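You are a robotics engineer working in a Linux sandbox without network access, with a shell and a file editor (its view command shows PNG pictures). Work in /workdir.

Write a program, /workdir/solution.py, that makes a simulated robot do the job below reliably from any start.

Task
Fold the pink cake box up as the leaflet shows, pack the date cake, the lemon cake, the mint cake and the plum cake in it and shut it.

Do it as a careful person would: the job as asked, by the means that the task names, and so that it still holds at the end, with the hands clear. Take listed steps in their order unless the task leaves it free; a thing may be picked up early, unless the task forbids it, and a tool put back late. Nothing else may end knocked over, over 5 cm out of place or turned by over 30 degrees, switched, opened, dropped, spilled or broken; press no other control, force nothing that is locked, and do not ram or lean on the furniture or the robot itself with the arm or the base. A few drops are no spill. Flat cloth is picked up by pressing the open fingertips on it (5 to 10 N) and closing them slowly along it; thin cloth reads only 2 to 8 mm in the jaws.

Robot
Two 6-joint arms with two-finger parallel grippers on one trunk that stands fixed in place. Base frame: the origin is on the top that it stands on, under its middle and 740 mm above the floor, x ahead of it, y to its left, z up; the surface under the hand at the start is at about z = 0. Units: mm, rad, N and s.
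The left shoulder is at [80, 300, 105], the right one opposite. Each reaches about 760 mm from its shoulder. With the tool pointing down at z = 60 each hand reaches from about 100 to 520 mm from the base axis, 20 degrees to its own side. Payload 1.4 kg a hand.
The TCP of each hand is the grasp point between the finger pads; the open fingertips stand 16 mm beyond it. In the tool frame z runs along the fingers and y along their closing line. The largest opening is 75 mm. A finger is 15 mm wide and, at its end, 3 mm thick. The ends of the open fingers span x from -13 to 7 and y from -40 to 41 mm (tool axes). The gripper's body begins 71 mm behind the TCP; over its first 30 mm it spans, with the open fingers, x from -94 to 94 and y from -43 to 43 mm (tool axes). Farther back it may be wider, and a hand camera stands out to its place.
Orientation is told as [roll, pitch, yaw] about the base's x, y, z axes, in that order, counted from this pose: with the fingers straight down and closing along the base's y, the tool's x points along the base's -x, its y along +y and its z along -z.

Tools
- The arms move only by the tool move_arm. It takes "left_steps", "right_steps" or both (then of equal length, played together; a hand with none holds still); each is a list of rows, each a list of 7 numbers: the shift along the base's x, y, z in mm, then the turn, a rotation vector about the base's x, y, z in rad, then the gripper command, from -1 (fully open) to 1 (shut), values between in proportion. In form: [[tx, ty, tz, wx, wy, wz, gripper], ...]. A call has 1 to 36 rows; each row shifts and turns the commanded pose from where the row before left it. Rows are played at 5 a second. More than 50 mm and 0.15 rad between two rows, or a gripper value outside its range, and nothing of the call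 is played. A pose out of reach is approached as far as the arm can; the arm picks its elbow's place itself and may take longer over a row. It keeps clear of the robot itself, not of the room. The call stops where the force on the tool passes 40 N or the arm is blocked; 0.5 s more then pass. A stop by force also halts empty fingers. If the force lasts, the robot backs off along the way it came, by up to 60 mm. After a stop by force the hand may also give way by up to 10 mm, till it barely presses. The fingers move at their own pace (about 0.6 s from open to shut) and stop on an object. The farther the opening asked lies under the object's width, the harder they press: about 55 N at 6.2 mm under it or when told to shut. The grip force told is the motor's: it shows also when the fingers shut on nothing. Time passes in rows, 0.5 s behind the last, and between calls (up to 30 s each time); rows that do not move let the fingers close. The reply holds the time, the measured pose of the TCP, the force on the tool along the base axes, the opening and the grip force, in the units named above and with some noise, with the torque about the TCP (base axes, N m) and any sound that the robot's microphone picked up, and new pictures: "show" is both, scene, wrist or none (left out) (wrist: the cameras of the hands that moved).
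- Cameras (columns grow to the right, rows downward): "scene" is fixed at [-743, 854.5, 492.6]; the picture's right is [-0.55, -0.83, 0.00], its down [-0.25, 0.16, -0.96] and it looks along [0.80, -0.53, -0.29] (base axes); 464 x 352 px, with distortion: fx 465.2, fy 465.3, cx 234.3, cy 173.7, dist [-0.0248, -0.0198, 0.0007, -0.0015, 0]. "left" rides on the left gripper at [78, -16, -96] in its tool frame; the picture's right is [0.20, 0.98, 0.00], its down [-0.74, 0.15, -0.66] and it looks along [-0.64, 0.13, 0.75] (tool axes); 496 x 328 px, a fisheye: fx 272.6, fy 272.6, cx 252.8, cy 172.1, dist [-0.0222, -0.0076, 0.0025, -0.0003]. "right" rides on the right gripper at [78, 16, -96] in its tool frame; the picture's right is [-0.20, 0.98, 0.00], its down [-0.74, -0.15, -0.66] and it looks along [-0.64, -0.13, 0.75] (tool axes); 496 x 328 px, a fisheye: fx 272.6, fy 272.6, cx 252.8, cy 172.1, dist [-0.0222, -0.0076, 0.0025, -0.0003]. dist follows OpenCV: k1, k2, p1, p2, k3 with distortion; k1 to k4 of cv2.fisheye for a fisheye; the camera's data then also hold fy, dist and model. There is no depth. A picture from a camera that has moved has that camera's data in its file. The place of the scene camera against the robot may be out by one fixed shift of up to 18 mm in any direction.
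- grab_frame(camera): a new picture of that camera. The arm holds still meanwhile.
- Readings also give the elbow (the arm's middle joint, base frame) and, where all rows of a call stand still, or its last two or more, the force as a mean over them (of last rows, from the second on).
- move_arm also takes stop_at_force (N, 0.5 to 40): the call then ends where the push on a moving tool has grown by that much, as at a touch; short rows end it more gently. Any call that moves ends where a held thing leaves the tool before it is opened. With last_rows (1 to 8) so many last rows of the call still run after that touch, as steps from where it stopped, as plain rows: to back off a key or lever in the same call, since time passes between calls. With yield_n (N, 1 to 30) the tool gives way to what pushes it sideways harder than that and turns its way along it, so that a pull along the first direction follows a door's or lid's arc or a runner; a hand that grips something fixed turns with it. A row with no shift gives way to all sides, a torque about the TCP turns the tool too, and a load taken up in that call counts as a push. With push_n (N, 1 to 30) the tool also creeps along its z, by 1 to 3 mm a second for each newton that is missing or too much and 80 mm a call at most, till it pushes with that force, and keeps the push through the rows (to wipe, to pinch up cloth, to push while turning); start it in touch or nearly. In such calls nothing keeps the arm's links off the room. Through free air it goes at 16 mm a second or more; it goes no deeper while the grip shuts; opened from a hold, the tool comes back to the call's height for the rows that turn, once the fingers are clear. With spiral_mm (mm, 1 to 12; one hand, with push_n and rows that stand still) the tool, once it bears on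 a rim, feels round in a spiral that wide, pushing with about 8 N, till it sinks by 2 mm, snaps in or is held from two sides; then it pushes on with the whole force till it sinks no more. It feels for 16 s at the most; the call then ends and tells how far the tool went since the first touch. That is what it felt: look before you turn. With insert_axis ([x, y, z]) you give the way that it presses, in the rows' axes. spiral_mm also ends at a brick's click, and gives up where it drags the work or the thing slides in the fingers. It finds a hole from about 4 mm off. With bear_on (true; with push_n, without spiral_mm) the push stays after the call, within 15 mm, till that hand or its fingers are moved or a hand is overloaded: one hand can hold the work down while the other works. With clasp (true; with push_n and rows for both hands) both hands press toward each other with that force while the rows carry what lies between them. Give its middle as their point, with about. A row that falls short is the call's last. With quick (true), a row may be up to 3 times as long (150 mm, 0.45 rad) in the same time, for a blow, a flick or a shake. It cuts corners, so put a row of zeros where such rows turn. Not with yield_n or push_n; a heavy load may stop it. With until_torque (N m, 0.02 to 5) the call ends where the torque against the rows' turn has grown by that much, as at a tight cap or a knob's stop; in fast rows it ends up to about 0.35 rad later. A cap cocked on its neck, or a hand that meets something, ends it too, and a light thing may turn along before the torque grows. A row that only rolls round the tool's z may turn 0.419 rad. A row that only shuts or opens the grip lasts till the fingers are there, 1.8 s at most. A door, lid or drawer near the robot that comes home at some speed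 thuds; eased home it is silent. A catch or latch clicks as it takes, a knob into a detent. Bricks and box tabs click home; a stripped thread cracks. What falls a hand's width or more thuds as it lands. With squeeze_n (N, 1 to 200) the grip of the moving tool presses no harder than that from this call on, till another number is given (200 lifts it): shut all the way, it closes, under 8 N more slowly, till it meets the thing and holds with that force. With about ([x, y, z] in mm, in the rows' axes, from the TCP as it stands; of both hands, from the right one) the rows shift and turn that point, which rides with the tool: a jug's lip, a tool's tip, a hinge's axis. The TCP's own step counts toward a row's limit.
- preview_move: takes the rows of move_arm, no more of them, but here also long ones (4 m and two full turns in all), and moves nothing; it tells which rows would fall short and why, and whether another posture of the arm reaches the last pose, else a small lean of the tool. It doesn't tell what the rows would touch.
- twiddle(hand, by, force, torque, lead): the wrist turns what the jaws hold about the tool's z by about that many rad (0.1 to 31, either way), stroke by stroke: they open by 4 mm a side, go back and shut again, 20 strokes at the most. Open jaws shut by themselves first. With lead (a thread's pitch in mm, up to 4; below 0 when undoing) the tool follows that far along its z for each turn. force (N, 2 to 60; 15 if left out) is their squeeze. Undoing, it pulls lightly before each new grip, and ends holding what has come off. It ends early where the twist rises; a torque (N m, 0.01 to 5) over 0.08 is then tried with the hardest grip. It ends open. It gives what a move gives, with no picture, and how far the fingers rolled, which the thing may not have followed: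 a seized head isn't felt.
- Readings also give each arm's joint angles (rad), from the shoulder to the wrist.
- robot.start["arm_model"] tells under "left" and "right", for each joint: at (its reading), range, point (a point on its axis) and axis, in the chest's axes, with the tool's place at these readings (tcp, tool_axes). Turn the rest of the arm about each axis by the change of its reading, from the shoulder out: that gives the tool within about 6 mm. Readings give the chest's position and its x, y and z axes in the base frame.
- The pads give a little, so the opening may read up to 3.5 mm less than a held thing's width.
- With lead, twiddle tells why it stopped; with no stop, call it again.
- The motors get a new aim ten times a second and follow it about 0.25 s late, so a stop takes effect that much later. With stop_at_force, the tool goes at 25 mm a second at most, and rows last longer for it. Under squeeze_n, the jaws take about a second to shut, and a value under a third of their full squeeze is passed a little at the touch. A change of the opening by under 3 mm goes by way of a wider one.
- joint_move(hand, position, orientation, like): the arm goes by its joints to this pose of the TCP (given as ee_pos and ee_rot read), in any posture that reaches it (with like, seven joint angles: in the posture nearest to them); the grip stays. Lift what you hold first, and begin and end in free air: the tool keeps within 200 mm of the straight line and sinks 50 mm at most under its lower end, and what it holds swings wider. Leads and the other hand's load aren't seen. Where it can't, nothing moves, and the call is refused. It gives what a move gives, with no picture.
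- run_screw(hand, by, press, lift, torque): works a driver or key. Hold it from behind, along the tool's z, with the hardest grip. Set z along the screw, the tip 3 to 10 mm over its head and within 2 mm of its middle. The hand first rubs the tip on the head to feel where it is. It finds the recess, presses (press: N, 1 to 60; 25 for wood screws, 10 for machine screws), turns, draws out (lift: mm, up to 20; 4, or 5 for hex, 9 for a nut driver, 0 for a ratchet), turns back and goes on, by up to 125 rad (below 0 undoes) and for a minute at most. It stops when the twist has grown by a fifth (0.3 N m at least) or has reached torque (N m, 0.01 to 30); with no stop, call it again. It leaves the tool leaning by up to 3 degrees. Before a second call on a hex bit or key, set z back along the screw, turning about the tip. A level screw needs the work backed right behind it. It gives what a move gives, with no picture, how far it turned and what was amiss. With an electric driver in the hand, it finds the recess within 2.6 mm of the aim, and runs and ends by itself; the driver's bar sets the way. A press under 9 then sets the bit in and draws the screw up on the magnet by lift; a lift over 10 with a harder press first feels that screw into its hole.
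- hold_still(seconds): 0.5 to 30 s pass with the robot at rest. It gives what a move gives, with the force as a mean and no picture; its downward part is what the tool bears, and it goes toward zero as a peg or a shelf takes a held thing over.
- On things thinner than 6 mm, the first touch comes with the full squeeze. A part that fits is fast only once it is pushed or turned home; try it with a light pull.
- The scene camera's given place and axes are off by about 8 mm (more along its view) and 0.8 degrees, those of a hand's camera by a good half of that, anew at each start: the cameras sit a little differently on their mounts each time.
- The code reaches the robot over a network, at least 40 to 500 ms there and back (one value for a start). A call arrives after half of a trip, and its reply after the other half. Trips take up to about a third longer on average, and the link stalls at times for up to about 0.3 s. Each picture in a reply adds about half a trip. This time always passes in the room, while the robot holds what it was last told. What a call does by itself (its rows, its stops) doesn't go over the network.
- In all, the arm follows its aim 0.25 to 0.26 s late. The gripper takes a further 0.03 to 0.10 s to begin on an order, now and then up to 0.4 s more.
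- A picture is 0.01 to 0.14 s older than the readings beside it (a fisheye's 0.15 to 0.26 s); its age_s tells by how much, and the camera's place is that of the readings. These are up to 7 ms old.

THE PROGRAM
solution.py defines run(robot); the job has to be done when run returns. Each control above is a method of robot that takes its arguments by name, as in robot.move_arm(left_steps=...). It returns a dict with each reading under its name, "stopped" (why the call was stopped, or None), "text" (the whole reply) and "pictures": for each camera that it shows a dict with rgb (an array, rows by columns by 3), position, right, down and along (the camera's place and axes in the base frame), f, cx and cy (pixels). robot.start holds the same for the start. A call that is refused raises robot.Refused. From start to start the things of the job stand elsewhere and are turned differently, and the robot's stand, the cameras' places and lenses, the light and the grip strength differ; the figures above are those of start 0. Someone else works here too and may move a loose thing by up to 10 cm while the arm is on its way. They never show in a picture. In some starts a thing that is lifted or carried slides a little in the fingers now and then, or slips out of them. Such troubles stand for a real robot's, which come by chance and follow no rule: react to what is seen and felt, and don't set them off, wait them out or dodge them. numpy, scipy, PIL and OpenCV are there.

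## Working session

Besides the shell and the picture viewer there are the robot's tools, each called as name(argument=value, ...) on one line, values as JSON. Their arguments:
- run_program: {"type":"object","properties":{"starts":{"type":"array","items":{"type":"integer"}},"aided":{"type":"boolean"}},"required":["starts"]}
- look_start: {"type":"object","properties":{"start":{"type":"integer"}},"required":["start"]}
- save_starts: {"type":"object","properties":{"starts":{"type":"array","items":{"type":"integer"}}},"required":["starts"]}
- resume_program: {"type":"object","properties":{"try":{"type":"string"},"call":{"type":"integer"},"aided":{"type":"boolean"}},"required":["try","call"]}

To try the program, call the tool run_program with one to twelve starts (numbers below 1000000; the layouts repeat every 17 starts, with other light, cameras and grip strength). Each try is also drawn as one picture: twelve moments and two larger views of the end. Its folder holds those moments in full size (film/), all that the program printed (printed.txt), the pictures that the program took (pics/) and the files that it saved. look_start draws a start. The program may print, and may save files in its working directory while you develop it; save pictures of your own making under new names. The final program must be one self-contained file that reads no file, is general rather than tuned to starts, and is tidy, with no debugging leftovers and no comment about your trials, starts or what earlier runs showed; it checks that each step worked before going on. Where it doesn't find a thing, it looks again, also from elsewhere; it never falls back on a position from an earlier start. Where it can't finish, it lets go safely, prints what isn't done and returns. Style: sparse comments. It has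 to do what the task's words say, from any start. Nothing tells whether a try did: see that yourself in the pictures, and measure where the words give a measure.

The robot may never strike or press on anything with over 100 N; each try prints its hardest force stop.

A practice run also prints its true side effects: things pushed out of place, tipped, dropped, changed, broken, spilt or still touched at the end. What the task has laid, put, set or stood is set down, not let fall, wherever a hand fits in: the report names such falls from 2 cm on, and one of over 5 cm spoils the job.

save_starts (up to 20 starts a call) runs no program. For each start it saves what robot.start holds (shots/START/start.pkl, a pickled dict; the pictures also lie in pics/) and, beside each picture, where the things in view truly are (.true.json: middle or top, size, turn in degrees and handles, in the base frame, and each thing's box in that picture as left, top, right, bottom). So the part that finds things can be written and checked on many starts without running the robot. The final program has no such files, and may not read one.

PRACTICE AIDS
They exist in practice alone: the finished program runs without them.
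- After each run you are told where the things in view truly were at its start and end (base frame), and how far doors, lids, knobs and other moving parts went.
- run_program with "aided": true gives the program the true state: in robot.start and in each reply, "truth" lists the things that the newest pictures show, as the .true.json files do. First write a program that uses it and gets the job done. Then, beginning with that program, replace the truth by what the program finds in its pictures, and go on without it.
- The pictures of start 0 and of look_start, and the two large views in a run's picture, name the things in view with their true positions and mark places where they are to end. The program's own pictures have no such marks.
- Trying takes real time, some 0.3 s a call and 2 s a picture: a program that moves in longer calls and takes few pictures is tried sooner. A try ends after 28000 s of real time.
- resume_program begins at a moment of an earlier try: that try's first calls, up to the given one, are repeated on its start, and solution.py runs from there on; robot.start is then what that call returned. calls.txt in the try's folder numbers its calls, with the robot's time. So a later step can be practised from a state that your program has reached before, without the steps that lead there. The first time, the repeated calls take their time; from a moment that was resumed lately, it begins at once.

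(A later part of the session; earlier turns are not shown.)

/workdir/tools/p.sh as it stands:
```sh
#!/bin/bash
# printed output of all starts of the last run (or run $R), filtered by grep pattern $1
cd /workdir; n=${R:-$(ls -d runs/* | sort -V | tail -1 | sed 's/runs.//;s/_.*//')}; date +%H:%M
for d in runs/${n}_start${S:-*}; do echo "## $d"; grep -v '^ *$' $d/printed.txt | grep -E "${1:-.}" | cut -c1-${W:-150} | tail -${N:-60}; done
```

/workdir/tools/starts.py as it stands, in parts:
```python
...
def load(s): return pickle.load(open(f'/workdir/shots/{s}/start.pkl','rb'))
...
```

View /workdir/runs/110_start7/film.png

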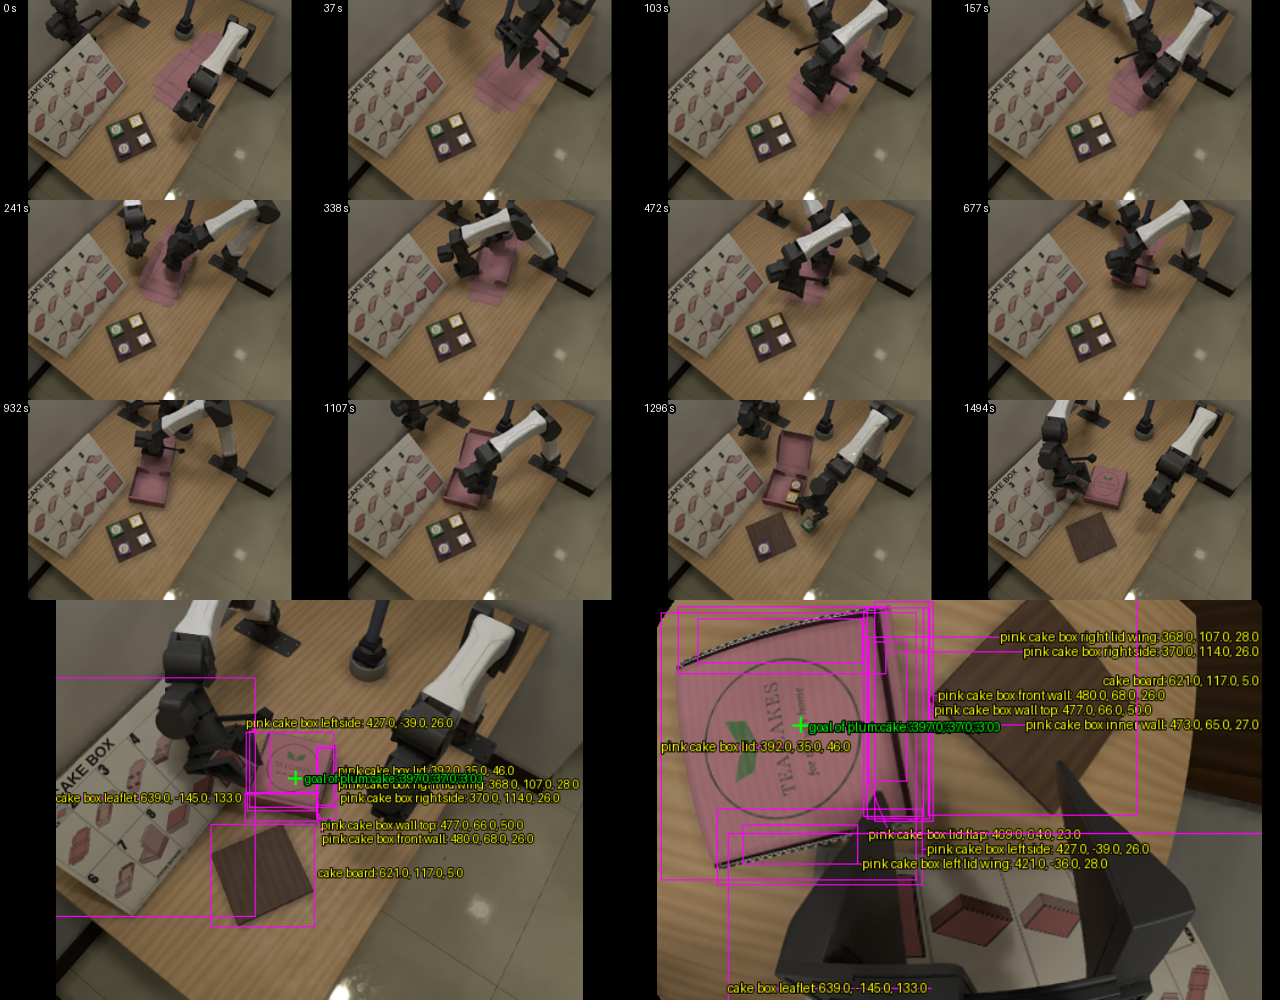

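```bash
cd /workdir && S=1 N=400 W=170 tools/p.sh | head -150
```

```text
06:34
## runs/110_start1
   #0 truth box (316,192,13)
   #24 see l 0.90 h0.4 (316,192,13) d(2,-1,-0.6)
   #26 see l 0.89 h0.3 (316,192,13) d(-1,0,-0.4)
   #28 see r 0.86 h0.5 (316,192,13) d(-1,-0,-0.4)
   #30 see r 0.82 h0.2 (316,192,13) d(-2,-1,-0.6)
survey (605,-179,166) (623,146,11) [([601.0, -169.0], 166.0), ([622.0, 149.0], 100.0)]
  plan pry 0s (315,191,12) left z[ 0.   0.1 -1. ] x[-1.  0.  0.] 14 25 hold [ -0. -24.]
   #35 see l 0.89 h0.5 (316,192,13) d(-1,0,-0.5)
   #39 see l 0.89 h1.3 (316,192,13) d(-2,1,-0.6) side+ 7(-1~5)
   #41 see l 0.89 h0.4 (316,192,13) d(-1,-0,-0.5) side+ 7(-2~2)
   #46 see l 0.88 h0.7 (316,193,13) d(-1,-1,-0.5) side+ 23(-2~3)
   #50 see l 0.88 h0.6 (316,193,13) d(-1,-2,-0.4) side+ 41(-2~2)
  plan sweep 0s (316,191,13) left z[ 0.  -0.3 -1. ] x[-1.  0.  0.] 20 hold [  0. -24.]
   #55 see l 0.88 h0.7 (316,193,13) d(1,-3,-0.5)
   #67 see l 0.88 h0.6 (316,193,13) d(2,-7,-0.4) side+ 80(-11~0)
 again fold_flap side+ #67 t171 cpu30 
  plan sweep 0s (320,187,13) left z[ 0.  -0.3 -1. ] x[-0.  -1.   0.3] 25 hold [-25. -24.]
   #72 see l 0.58 h1.5 (316,193,13) d(2,-7,-0.4) side+ 80(-11~0)
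   #74 see l 0.55 h2.6 (316,193,13) d(2,-7,-0.4) side+ 80(-11~0)
   #76 see l 0.89 h0.3 (316,193,13) d(-0,-2,-0.9)
   #86 see l 0.81 h0.3 (316,193,13) d(1,-3,-0.5) side+ 95(-0~1) fear+ -41(+35~6)
 again fold_flap side+ #86 t217 cpu33 
DONE fold_flap side+ #86 t217 cpu33 {'fear+': -41, 'side+': 95, 'bear+': -41}
  plan pry 0s (318,190,12) right z[-0.3  0.  -1. ] x[ 1.   0.  -0.3] 12 12 hold [ 0. 24.]
   #92 see r 0.88 h0.7 (316,193,13) d(-2,-1,-0.5) fear+ -41(+35~6)
   #96 see r 0.90 h0.8 (316,193,13) d(-3,-3,-0.6) fear+ -41(+35~6) side- 4(-1~2)
   #100 see r 0.89 h0.9 (316,192,13) d(-3,-2,-0.6) fear+ -41(+35~7) side- 18(-1~2)
   #104 see r 0.89 h1.0 (316,192,13) d(-5,-2,-0.8) fear+ -41(+35~7) side- 46(-1~2)
  plan sweep 0s (312,189,12) right z[ 0.  -0.5 -0.9] x[ 1. -0.  0.] 23 hold [ 0. 23.]
   #109 see r 0.86 h0.9 (316,192,13) d(-3,-2,-0.8)
   #116 see r 0.84 h0.7 (316,192,13) d(-3,-2,-1.1) side- 77(-1~0)
 again fold_flap side- #116 t292 cpu35 
  plan sweep 0s (314,189,12) right z[ 0.  -0.5 -0.9] x[ 1. -0.  0.] 24 hold [-25.   3.]
   #120 see r 0.84 h0.6 (316,192,13) d(-2,-2,-1.0)
   #130 see r 0.87 h0.6 (317,192,13) d(-2,-1,-0.9) side- 82(-2~0)
 again fold_flap side- #130 t318 cpu36 
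DONE fold_flap side- #130 t318 cpu36 {'fear+': -41, 'side+': 95, 'bear+': -41, 'side-': 82}
  plan fold_ear 0s (315,190,12) left 1 -44 150 25 hold [-196.  -56.]
   #136 see l 0.69 h0.4 (317,192,13) d(-1,-0,-1.2)
   #141 see l 0.87 h0.2 (315,194,14) d(-1,-0,-0.7) fear+ 84(+1~1)
 again fold_ear fear+ #141 t359 cpu39 
DONE fold_ear fear+ #141 t359 cpu39 {'fear+': 84, 'bear+': -41, 'side-': 82}
  slide (314,194,13) -> (286,222,16)
   #145 see l 0.78 h0.4 (289,223,16) d(-7,4,-1.2)
  plan fold_ear 2s (281,225,15) left 0 13 75 14 hold [-236.  -56.]
   #149 see l 0.69 h0.4 (289,223,16) d(-4,1,-1.2)
   #153 see l 0.81 h0.3 (288,224,16) d(-2,-3,-0.5) fear- 40(+0~1)
 again fold_ear fear- #153 t404 cpu42 
  plan fold_ear 0s (287,220,15) left 1 41 150 23 hold [-157.  -18.]
   #159 see l 0.82 h0.2 (288,224,16) d(-1,-1,-0.6)
   #163 see l 0.83 h0.3 (288,224,16) d(-2,-1,-0.3) fear- 89(+1~1)
 again fold_ear fear- #163 t439 cpu43 
DONE fold_ear fear- #163 t439 cpu43 {'fear+': 84, 'side+': 86, 'bear+': -41, 'side-': 83}
  slide (286,223,16) -> (336,200,9)
   #168 see l 0.75 h0.4 (333,203,10) d(-6,1,-1.5)
  slide (327,203,9) -> (331,187,-3)
   #170 see l 0.72 h0.4 (336,191,0) d(-7,1,-1.2)
  plan fold_ear 6s (329,192,-1) left 1 -36 50 4 hold [-32. -20.]
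   #175 see l 0.81 h0.3 (336,191,0) d(-5,0,-1.0)
   #176 left hand out of reach, approached as far as the arm can: row 17 (row 17: the arm would meet the robot's body; short by 3.0 mm and 0.07 rad)
  TROUBLE #176 on the left, the arm would meet the robot's body ['fold_ear', 'insist', 'follow', 'play']
   #181 see l 0.71 h6.2 (336,191,0) d(-4,-2,-0.9) bear+ -30(-11~25)
   #183 see l 0.61 h6.2 (336,191,0) d(-4,-2,-0.9) bear+ -30(-11~25)
   #185 see l 0.82 h0.3 (336,191,0) d(-6,-1,-0.9) bear+ -30(+0~1)
  slide (330,190,-1) -> (330,164,-2)
   #188 see l 0.67 h0.4 (335,169,0) d(-8,0,-0.9)
  slide (327,169,-1) -> (321,144,-8)
   #190 see l 0.71 h0.4 (328,146,-6) d(-8,1,-0.9)
  plan fold_ear 4s (320,147,-7) left 1 -20 100 11 hold [108. -61.]
   #194 see l 0.84 h0.2 (328,146,-6) d(-5,-1,-0.9)
   #198 see l 0.80 h0.2 (328,146,-6) d(-3,-4,-0.5) bear+ 54(+0~1)
 again fold_ear bear+ #198 t563 cpu60 
  plan fold_ear 0s (325,142,-7) left 0 76 160 15 hold [-275.  -19.]
   #204 see l 0.83 h0.2 (328,146,-6) d(-3,-1,-0.8)
   #208 see l 0.80 h0.2 (328,146,-6) d(-3,-2,-0.7) bear+ 95(+1~1)
 again fold_ear bear+ #208 t600 cpu62 
DONE fold_ear bear+ #208 t600 cpu62 {'fear+': 84, 'bear+': 95, 'side-': 82}
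  plan fold_ear 0s (325,145,-7) left 0 1 160 17 hold [108. -61.]
   #214 see l 0.76 h0.2 (328,146,-6) d(-5,-4,-0.8)
   #219 see l 0.85 h0.2 (331,151,-9) d(-4,-2,-0.0) bear- 88(+1~1)
 again fold_ear bear- #219 t640 cpu64 
DONE fold_ear bear- #219 t640 cpu64 {'fear+': 84, 'bear+': 95, 'side-': 83, 'bear-': 88}
  plan pry 0s (327,149,-9) left z[ 0.5  0.1 -0.9] x[-0.9  0.1 -0.5] 10 13 hold [ 1. -0.]
   #225 see l 0.76 h0.4 (331,151,-9) d(-1,1,-1.1)
   #231 see l 0.73 h0.6 (332,151,-9) d(-1,1,-0.4) front -0(+1~1) top 40(-4~2)
  slide (331,152,-9) -> (237,112,-1)
   #236 see l 0.70 h0.4 (242,114,-1) d(-8,3,-1.2)
  slide (234,117,-2) -> (242,117,6)
   #238 see l 0.72 h0.4 (249,117,6) d(-7,3,-0.3)
  plan roll_front 8s (242,119,6) left 0 -30 15 hold [-165.  -16.]
   #243 see l 0.76 h0.6 (249,117,6) d(-6,0,-0.4)
   #250 see l 0.68 h7.2 (249,117,6) d(-6,0,-0.1) front 0(+95~18) top 46(+44~10) inner -0(+90~29) fear+ 71(+12~3)
   #252 see l 0.76 h2.5 (249,117,6) d(-2,3,-0.2) front 0(-1~1) top 46(+22~8) inner -0(-25~10)
   #254 see l 0.70 h1.5 (249,117,6) d(-2,1,-0.5) front 0(-1~1) top 46(+11~6) inner -0(-12~6)
 again fold_front front #254 t777 cpu78 
  plan roll_front 1s (247,117,6) left 0 -30 19 hold [-34.  -0.]
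   #259 see l 0.62 h0.5 (249,117,6) d(-4,-1,-0.8) top 46(+9~5) inner -0(-10~6)
   #266 see l 0.80 h1.8 (250,117,6) d(-3,-3,-0.0) front 1(-0~1) inner 0(-6~7)
   #268 see l 0.65 h1.3 (250,117,6) d(-2,-1,-0.2) front 1(-1~1) inner 0(-2~5)
 again fold_front front #268 t843 cpu80 
  plan roll_front 1s (248,116,6) left 0 -30 21 hold [-165.  -16.]
   #273 see l 0.68 h0.5 (250,117,6) d(-4,-1,-0.8)
   #280 see l 0.72 h1.8 (250,117,6) d(-3,-1,-0.3) front 1(-1~1) inner 0(-2~7)
   #282 see l 0.80 h1.3 (250,117,6) d(-2,-0,-0.1) front 1(-0~1) inner 0(-4~5)
 again fold_front front #282 t909 cpu83 
  plan roll_front 1s (248,117,6) left 0 -30 20 hold [-34.   0.]
   #287 see l 0.70 h0.4 (250,117,6) d(-3,1,-0.8)
   #294 see l 0.81 h1.7 (251,117,6) d(-3,-2,0.1) front 1(-0~1) inner 0(-2~7) fear- 89(+7~1)
   #296 see l 0.55 h1.7 (251,117,6) d(-3,-2,0.1) front 1(-0~1) inner 0(-2~7) fear- 89(+7~1)
   #298 see l 0.78 h1.4 (251,117,6) d(-3,3,-0.3) front 1(-0~1) inner 0(+3~6)
 again fold_front front #298 t977 cpu86 
  plan roll_front 1s (248,120,6) left 0 -30 20 hold [-165.  -16.]
   #303 see l 0.77 h0.5 (251,117,6) d(-4,1,-0.7)
   #310 see l 0.75 h1.7 (251,117,6) d(-3,-1,-0.1) front 1(+0~1) inner 0(+1~7)
   #312 see l 0.78 h1.2 (251,117,6) d(-3,1,-0.4) front 1(-0~1) inner 0(+6~5)
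 again fold_front front #312 t1042 cpu88 
  plan roll_front 1s (248,118,6) left 0 -30 22 hold [-165.  -16.]
   #316 see l 0.77 h0.4 (251,117,6) d(-3,1,-0.5)
   #323 see l 0.73 h1.7 (251,117,6) d(-3,-0,-0.3) front 1(-0~1) inner 0(+2~7)
   #325 see l 0.73 h1.2 (251,117,6) d(-2,0,-0.4) front 1(-1~1) inner 0(-5~5)
 again fold_front front #325 t1105 cpu91 
  plan roll_front 0s (249,117,6) left 0 -30 19 hold [-165.  -16.]
   #329 see l 0.72 h0.4 (251,117,6) d(-2,-0,-0.4)
   #336 see l 0.76 h1.7 (251,117,6) d(-2,-1,-0.2) front 1(+0~1) inner 0(+1~7)
   #338 see l 0.79 h1.6 (251,117,6) d(-2,0,-0.3) front 1(-0~1) inner 0(+0~7)
   #340 see l 0.73 h1.4 (251,117,6) d(-2,1,-0.4) front 1(-1~1)? inner 0(+2~6)
 again fold_front front #340 t1173 cpu95 
  plan roll_front 1s (249,118,6) left 0 -30 21 hold [-34.  -0.]
   #345 see l 0.76 h0.4 (251,117,6) d(-3,2,-0.6)
   #352 see l 0.78 h1.7 (252,117,6) d(-3,-2,-0.0) front 1(-0~1) inner 0(+3~7)
   #354 see l 0.61 h1.7 (252,117,6) d(-3,-2,-0.0) front 1(-0~1) inner 0(+3~7)
   #356 see l 0.79 h1.2 (252,117,6) d(-2,-1,-0.8) front 1(-1~1) inner 0(-0~5)
 again fold_front front #356 t1243 cpu99 
  plan roll_front 1s (250,116,5) left 0 -30 16 hold [-34.  -0.]
   #360 see l 0.77 h0.4 (252,117,6) d(-3,0,-0.7)
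   #367 see l 0.80 h1.7 (253,117,6) d(-4,-2,0.0) front 1(+0~1) inner 0(+3~7)
   #369 see l 0.73 h1.2 (253,117,6) d(-3,-0,-0.1) front 1(-0~1) inner 0(+7~5)
 again fold_front front #369 t1308 cpu103 
  plan roll_front 1s (250,116,6) left 0 -30 18 hold [-165.  -16.]
   #374 see l 0.66 h0.5 (253,117,6) d(-4,-0,-0.4)
   #381 see l 0.72 h1.7 (253,117,6) d(-3,-1,-0.1) front 1(-0~1) inner 0(+4~7)
   #383 see l 0.72 h1.3 (253,117,6) d(-3,0,0.0) front 1(+0~1) inner 0(+1~5)
 again fold_front front #383 t1374 cpu106 
END Traceback (most recent call last):
  File "solution.py", line 2266, in run
    try: main(d)
         ~~~~^^^
  File "solution.py", line 2274, in main
```

```bash
cd /workdir && cat > tools/moves.py <<'E'
import sys,pickle,glob
import numpy as np
for d in sorted(glob.glob('/workdir/runs/%s_start%s'%(sys.argv[1],sys.argv[2] if len(sys.argv)>2 else '*'))):
    L=pickle.load(open(d+'/log.pkl','rb')); last={}; out=[]
    for e in L:
        for t in e.get('truth',[]) if e.get('pictures') else []:
            if t['name'] in('cake board','cake box leaflet') or (t['name'].endswith(' cake') and '-c' in sys.argv):
                v=np.r_[t['centre'],t['yaw']]; k=t['name']
                if k in last and np.abs(v-last[k][1]).max()>4: out.append('%s #%d-%d %s'%(k,last[k][0],e['n'],(v-last[k][1]).astype(int).tolist()))
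                last[k]=(e['n'],v)
    print(d[14:],'; '.join(out))
E
python3 tools/moves.py 110; ls -la runs/110_start1/*.pkl; S=7 N=600 W=170 tools/p.sh | sed -n '/DONE fold_ear bear-/,/DONE fold_front/p'
```

```text
110_start0 cake board #453-517 [13, 16, 0, 0]; cake box leaflet #527-529 [1, -8, 0, 1]; cake box leaflet #562-589 [7, -79, 0, -14]
110_start1 
110_start5 
110_start7 
-rw-r--r-- 1 agent agent 53104917 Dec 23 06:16 runs/110_start1/log.pkl
-rw-r--r-- 1 agent agent   589926 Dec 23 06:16 runs/110_start1/marks.pkl
DONE fold_ear bear- #148 t458 cpu68 {'side+': 78, 'fear-': 86, 'bear+': 96, 'side-': 78, 'bear-': 96}
  plan pry 1s (241,81,20) left z[ 0.   0.1 -1. ] x[-1.  0.  0.] 10 19 hold [ 1. -0.]
   #153 see l 0.79 h0.3 (234,81,19) d(7,-1,0.9)
   #158 see l 0.83 h0.5 (235,81,19) d(7,-1,1.4) front 15(+0~1) top 33(-2~2)
  plan roll_front 1s (242,82,20) left 0 -15 15 hold [-165.  -16.]
   #164 see l 0.83 h0.5 (235,81,19) d(6,-3,1.4)
   #171 see l 0.80 h2.3 (235,81,19) d(7,-2,0.9) front 44(-4~3) top 56(+24~7) inner 46(-20~9)
   #173 see l 0.74 h1.2 (235,81,19) d(7,-2,1.1) front 44(-2~1) top 56(+22~4) inner 46(-20~5)
 again fold_front front #173 t559 cpu75 
  plan roll_front 1s (242,82,20) left 0 -15 24 hold [-165.  -16.]
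   #177 see l 0.89 h0.5 (235,81,19) d(7,-3,0.8) top 56(+22~4) inner 46(-21~4)
   #181 stopped in row 7 (left hand): the force on the tool passed its limit at 43 N (the readings are from after the stop)
  TROUBLE #181 the left arm was stopped in row 7 (left hand): the force on the tool passed its limit at 4 ['fold_front', 'roll_front', 'insist', 'follow', 'play']
   #186 see l 0.86 h0.3 (235,82,19) d(9,-3,1.1) front 52(+0~1) top 49(+30~4) inner 62(-34~4) fear+ 84(+7~2)
  plan roll_front 1s (244,82,20) left 0 -15 23 hold [-165.  -16.]
   #190 see l 0.86 h0.5 (235,82,19) d(9,-3,0.9) top 49(+30~4) inner 62(-34~4) fear+ 84(+7~2)
   #193 stopped in row 14 (left hand): the held thing left the tool
   #195 stopped in row 3 (left hand): the held thing left the tool
   #200 heard: click, click
   #201 see l 0.75 h1.8 (236,82,19) d(6,-3,0.8) front 90(-2~1) top 81(+11~7) inner 98(-10~7)
   #203 see l 0.82 h1.0 (236,82,19) d(6,-3,0.8) front 90(-2~1) top 81(+12~4) inner 98(-11~4)
 again fold_front front #203 t698 cpu83 
DONE fold_front front #203 t698 cpu83 {'inner': 98, 'top': 81, 'side+': 82, 'bear+': 96, 'bear-': 95}
```

```bash
cd /workdir && S=0 N=900 W=170 tools/p.sh | sed -n '/DONE fold_flap tuck/,/#535/p' | grep -v ' cake '
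```

```text
DONE fold_flap tuck #365 t1094 cpu198 {'bear+': 94, 'bear-': 96, 'wing-': 102, 'wing+': 82, 'tuck': 76}
  plan fold_back 0s (427,24,-14) left z[ 0.  0. -1.] x[-1.  0.  0.] 62 14 
   #369 see l 0.74 h0.2 (431,16,-15) d(-4,6,0.5)
   #373 see l 0.72 h1.9 (436,15,-15) d(-4,6,0.3) back 24(-1~7)
   #375 see l 0.74 h0.2 (436,15,-15) d(-5,6,0.3) back 24(-0~1)
 again fold_back back #375 t1126 cpu200 
  slide (433,22,-15) -> (461,21,-16)
   #378 see l 0.68 h0.2 (458,10,-18) d(-5,10,1.2)
  plan fold_back 28s (456,21,-17) right 30 (65, 20) 90 -1 hold [34. 26.]
   #381 right hand out of reach, approached as far as the arm can: row 11 (row 11: the arm would meet the robot's body; short by 5.0 mm and 0.087 rad)
   #382 right hand out of reach, approached as far as the arm can: row 1 (row 1: the arm would meet the robot's body; short by 3.0 mm and 0.105 rad)
   #383 right hand out of reach, approached as far as the arm can: row 1 (row 1: the arm would meet the robot's body; short by 4.0 mm and 0.105 rad)
   #384 right hand out of reach, approached as far as the arm can: row 1 (row 1: the arm would meet the robot's body; short by 4.0 mm and 0.087 rad)
  TROUBLE #384 the right arm finds no free route ['fold_back', 'begin', 'approach', 'travel']
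   #389 see l 0.79 h0.3 (458,10,-18) d(-4,6,0.2) back 23(-0~1)
  plan fold_back 12s (456,17,-18) right 55 (40, 15) 90 -2 hold [34. 26.]
   #393 see r 0.54 h1.9 (458,10,-18) d(-4,6,0.2)
   #395 see r 0.82 h0.2 (458,10,-18) d(-1,7,0.2)
   #400 see r 0.63 h0.7 (461,9,-18) d(-8,4,0.3) back 23(+20~3)?
 again fold_back back #400 t1245 cpu252 
DONE fold_back back #400 t1245 cpu252 {'bear+': 93, 'bear-': 95, 'back': 23, 'wing-': 102, 'lid': 10, 'wing+': 82, 'tuck': 76}
  TROUBLE #403 no place was found where both hands reach the box ['pack', 'arrange', 'arrange']
   #408 see l 0.80 h0.4 (461,9,-18) d(-5,7,0.9)
  carry lemon left (31,33,0) tilt 22
   #414 see l 0.72 h0.3 (461,9,-18) d(-4,5,0.7)
 again pack 1 #418 t1296 cpu268 
DONE pack 1 #418 t1296 cpu268 {'bear+': 93, 'bear-': 95, 'back': 43, 'wing-': 102, 'lid': 10, 'wing+': 82, 'tuck': 76}
  carry date left (-35,33,-0) tilt 22
   #424 see l 0.70 h0.1 (461,10,-18) d(-7,6,0.7)
 again pack 2 #428 t1322 cpu270 
DONE pack 2 #428 t1322 cpu270 {'bear+': 93, 'bear-': 95, 'back': 43, 'wing-': 102, 'lid': 9, 'wing+': 82, 'tuck': 76}
  carry mint left (-35,-33,0) tilt 12
   #434 see l 0.75 h0.2 (461,10,-18) d(-6,6,0.6)
 again pack 3 #438 t1348 cpu273 
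DONE pack 3 #438 t1348 cpu273 {'bear+': 93, 'bear-': 95, 'back': 43, 'wing-': 102, 'lid': 9, 'wing+': 82, 'tuck': 76}
  carry plum left (38,-33,0) tilt 30
   #445 see l 0.67 h0.3 (461,10,-18) d(-5,5,1.1)
 again pack 4 #450 t1383 cpu278 
DONE pack 4 #450 t1383 cpu278 {'bear+': 93, 'bear-': 95, 'back': 43, 'wing-': 102, 'lid': 9, 'wing+': 82, 'tuck': 76}
  slide (458,16,-17) -> (393,66,-47)
   #453 see l 0.72 h0.4 (401,57,-47) d(-7,-0,0.7)
  plan logged 23s (396,62,-46) left 0 (40, 15) 90 3 hold [73. -6.]
   #456 see l 0.76 h0.4 (401,57,-47) d(-12,-0,0.6)
   #458 see r 0.72 h0.5 (400,57,-47) d(-8,5,1.4)
   #460 see r 0.78 h0.4 (400,57,-47) d(-8,4,1.5)
   #473 see l 0.87 h0.4 (396,62,-48) d(-7,4,1.2) lid 81(+0~1) tuck 91(-14~1)
 again shut lid #473 t1490 cpu307 
  plan logged 7s (394,70,-47) left 0 (70, 45) 0 3 hold [73. -6.]
   #477 see l 0.84 h0.3 (396,62,-48) d(-8,3,1.1) tuck 91(-14~1)
   #479 see r 0.70 h0.6 (399,59,-48) d(-8,5,1.4) tuck 93(-16~2)
   #481 see r 0.75 h0.3 (400,59,-48) d(-6,4,1.7)
   #494 see l 0.81 h1.5 (414,52,-46) d(-15,3,2.3) lid 60(-7~6)
   #496 see l 0.24 h1.5 (414,52,-46) d(-15,3,2.3) back 63(+26~6) lid 58(-5~6)
   #498 see l 0.77 h0.7 (418,60,-48) d(-13,4,2.2) lid 63(-2~3)
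 again shut lid #498 t1568 cpu320 
  plan logged 8s (412,73,-46) left 0 (70, 45) 90 6 hold [ 72. -11.]
   #501 see l 0.46 h0.9 (418,60,-48) d(-13,4,2.2) lid 51(+11~3)
   #503 see l 0.44 h2.6 (418,60,-48) d(-13,4,2.2) back 51(+12~3) lid 51(+10~3)
   #505 see l 0.74 h0.4 (418,60,-48) d(-10,2,1.1)
   #508 see r 0.11 h2.0 (457,17,-48) d(-68,2,1.1) lid 61(+9~6)
   #510 see r 0.55 h3.1 (457,17,-49) d(-68,1,2.1) back 69(+20~2) lid 59(+11~6) bear+ 114(-21~7) bear- 112(-18~7)
   #512 see r 0.73 h0.4 (457,17,-49) d(-16,4,1.3) bear+ 115(-22~8) bear- 115(-21~8)
  TROUBLE #512 the lid sticks ['shut']
   #517 see l 0.66 h4.9 (457,37,-53) d(-21,-4,6.8) back 52(+24~2) lid 51(-24~2)
   #519 see l 0.64 h0.5 (457,37,-53) d(-25,2,0.3) back 52(+25~1) lid 51(-26~2) bear+ 94(-9~5) bear- 96(-11~4)
  slide (444,58,-53) -> (348,79,-60)
   #523 see l 0.81 h0.6 (364,58,-60) d(-15,-2,0.5) back 51(+22~2) lid 50(-27~2) bear- 96(-11~4)
  plan logged 4s (355,70,-59) left 0 (65, 20) 90 19 hold [71. -6.]
   #527 see l 0.72 h0.5 (364,58,-60) d(-21,-3,0.5) lid 50(-24~2) tuck 76(+8~2)
   #529 see r 0.19 h1.9 (386,25,-60) d(-61,-6,0.5) lid 61(+9~6) tuck 76(+8~3)
   #531 see r 0.43 h2.9 (377,26,-65) d(-56,-3,5.5) back 69(+20~2) lid 59(+11~6) tuck 64(+19~3)
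   #533 see r 0.51 h6.2 (366,32,-72) d(-46,-2,12.5) back 70(+20~4) lid 59(+11~7) tuck -17(+100~4) bear+ 120(-38~4) bear- 116(-35~4)
   #535 see r 0.85 h0.2 (360,30,-82) d(-10,-7,1.5) tuck -17(+101~7) bear+ 120(-39~7) bear- 118(-37~7)
```

```bash
cd /workdir && ls runs/110_start0/film runs/110_start0/pics | head -40 | tr '\n' ' '; cat tools/kept.py tools/mont.py; sed -n '455,475p' runs/110_start0/calls.txt | cut -c1-150
```

```text
runs/110_start0/film: 00_0s.png 01_61s.png 02_133s.png 03_193s.png 04_278s.png 05_445s.png 06_635s.png 07_1009s.png 08_1183s.png 09_1383s.png 10_1706s.png 11_1923s.png  runs/110_start0/pics: 000_left.json 000_left.png 000_right.json 000_right.png 000_scene.json 000_scene.png 005_left.json 005_left.png 007_left.json 007_left.png 010_left.json 010_left.png 012_left.json 012_left.png 015_left.json 015_left.png 017_right.json 017_right.png 020_right.json 020_right.png 022_right.json 022_right.png 025_right.json 025_right.png 027_right.json exec(open('/workdir/tools/lib.py').read()); exec(open('/workdir/tools/data.py').read())
def kept(n):
    """kept views of a run; .C = calibrated camera pose, .C0 = as read"""
    K=[r['keep']|{'n':r['n']} for r in log(n) if 'keep' in r]; out=[]
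    for k in K:
        last=[x for x in K if x['side']==k['side']][-1]
        v=View.__new__(View); v.__dict__.update(k['view'])
        s=Sight(v,k['side'],k['q'],last['seat'],75,np.array([[0,0,-500.,1]])); s.range=np.minimum(s.range,k['range'])
        s.C=forward(s.side,s.q+last['offsets'])[0]@last['seat']; s.C0=forward(s.side,s.q)[0]@last['seat']; s.tag=k['tag']; s.things=k['things']; s.n=k['n']; s.mount=k['mount']; out.append(s)
    return out
def place(t): return flat(*t['centre'][:2],t['yaw']*DEG)
def draw(im,s,C,pts,col=(0,255,0),k=1):
    for a,b in zip(pts,np.roll(pts,1,0)):
        uv=s.view.project(np.linspace(a,b,12),C)
        uv=uv[uv[:,0]>-5000]
        if len(uv): cv2.polylines(im,[np.round(((uv+.5)*k-.5)*8).astype(np.int32)],False,col,1,cv2.LINE_AA,3)
def bright(s,k=1):
    im=bgr(s.view.rgb).astype(float); im=np.clip(im*150/np.percentile(im.max(-1),70),0,255).astype(np.uint8)
    return im if k==1 else cv2.resize(im,None,fx=k,fy=k,interpolation=cv2.INTER_CUBIC)
import sys,cv2,numpy as np
def mont(files,out,cols=3,scale=1.0,labels=None):
    ims=[cv2.imread(f) if isinstance(f,str) else f for f in files]
    ims=[cv2.resize(i,None,fx=scale,fy=scale,interpolation=cv2.INTER_CUBIC if scale>1 else cv2.INTER_AREA) for i in ims]
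    h=max(i.shape[0] for i in ims);w=max(i.shape[1] for i in ims)
    rows=(len(ims)+cols-1)//cols
    M=np.zeros((rows*h,cols*w,3),np.uint8)
    for k,i in enumerate(ims):
        r,c=divmod(k,cols)
        i=i.copy()
        lab=labels[k] if labels else (files[k][-28:] if isinstance(files[k],str) else str(k))
        cv2.putText(i,lab,(3,13),0,0.45,(0,255,255),1)
        M[r*h:r*h+i.shape[0],c*w:c*w+i.shape[1]]=i
    cv2.imwrite(out,M)
if __name__=='__main__':
    mont(sys.argv[4:],sys.argv[1],int(sys.argv[2]),float(sys.argv[3]))
455 1428.0 s move_arm
456 1428.7 s grab_frame
457 1436.5 s move_arm
458 1437.2 s grab_frame
459 1438.5 s move_arm
460 1439.2 s grab_frame
461 1443.0 s move_arm
462 1444.3 s move_arm
463 1445.8 s move_arm
464 1446.9 s move_arm
465 1459.6 s hold_still
466 1461.7 s move_arm
467 1463.2 s move_arm
468 1464.6 s move_arm
469 1467.2 s move_arm
470 1470.8 s move_arm
471 1486.5 s hold_still
472 1489.6 s move_arm
473 1490.2 s grab_frame
474 1500.9 s move_arm
475 1504.7 s move_arm
```

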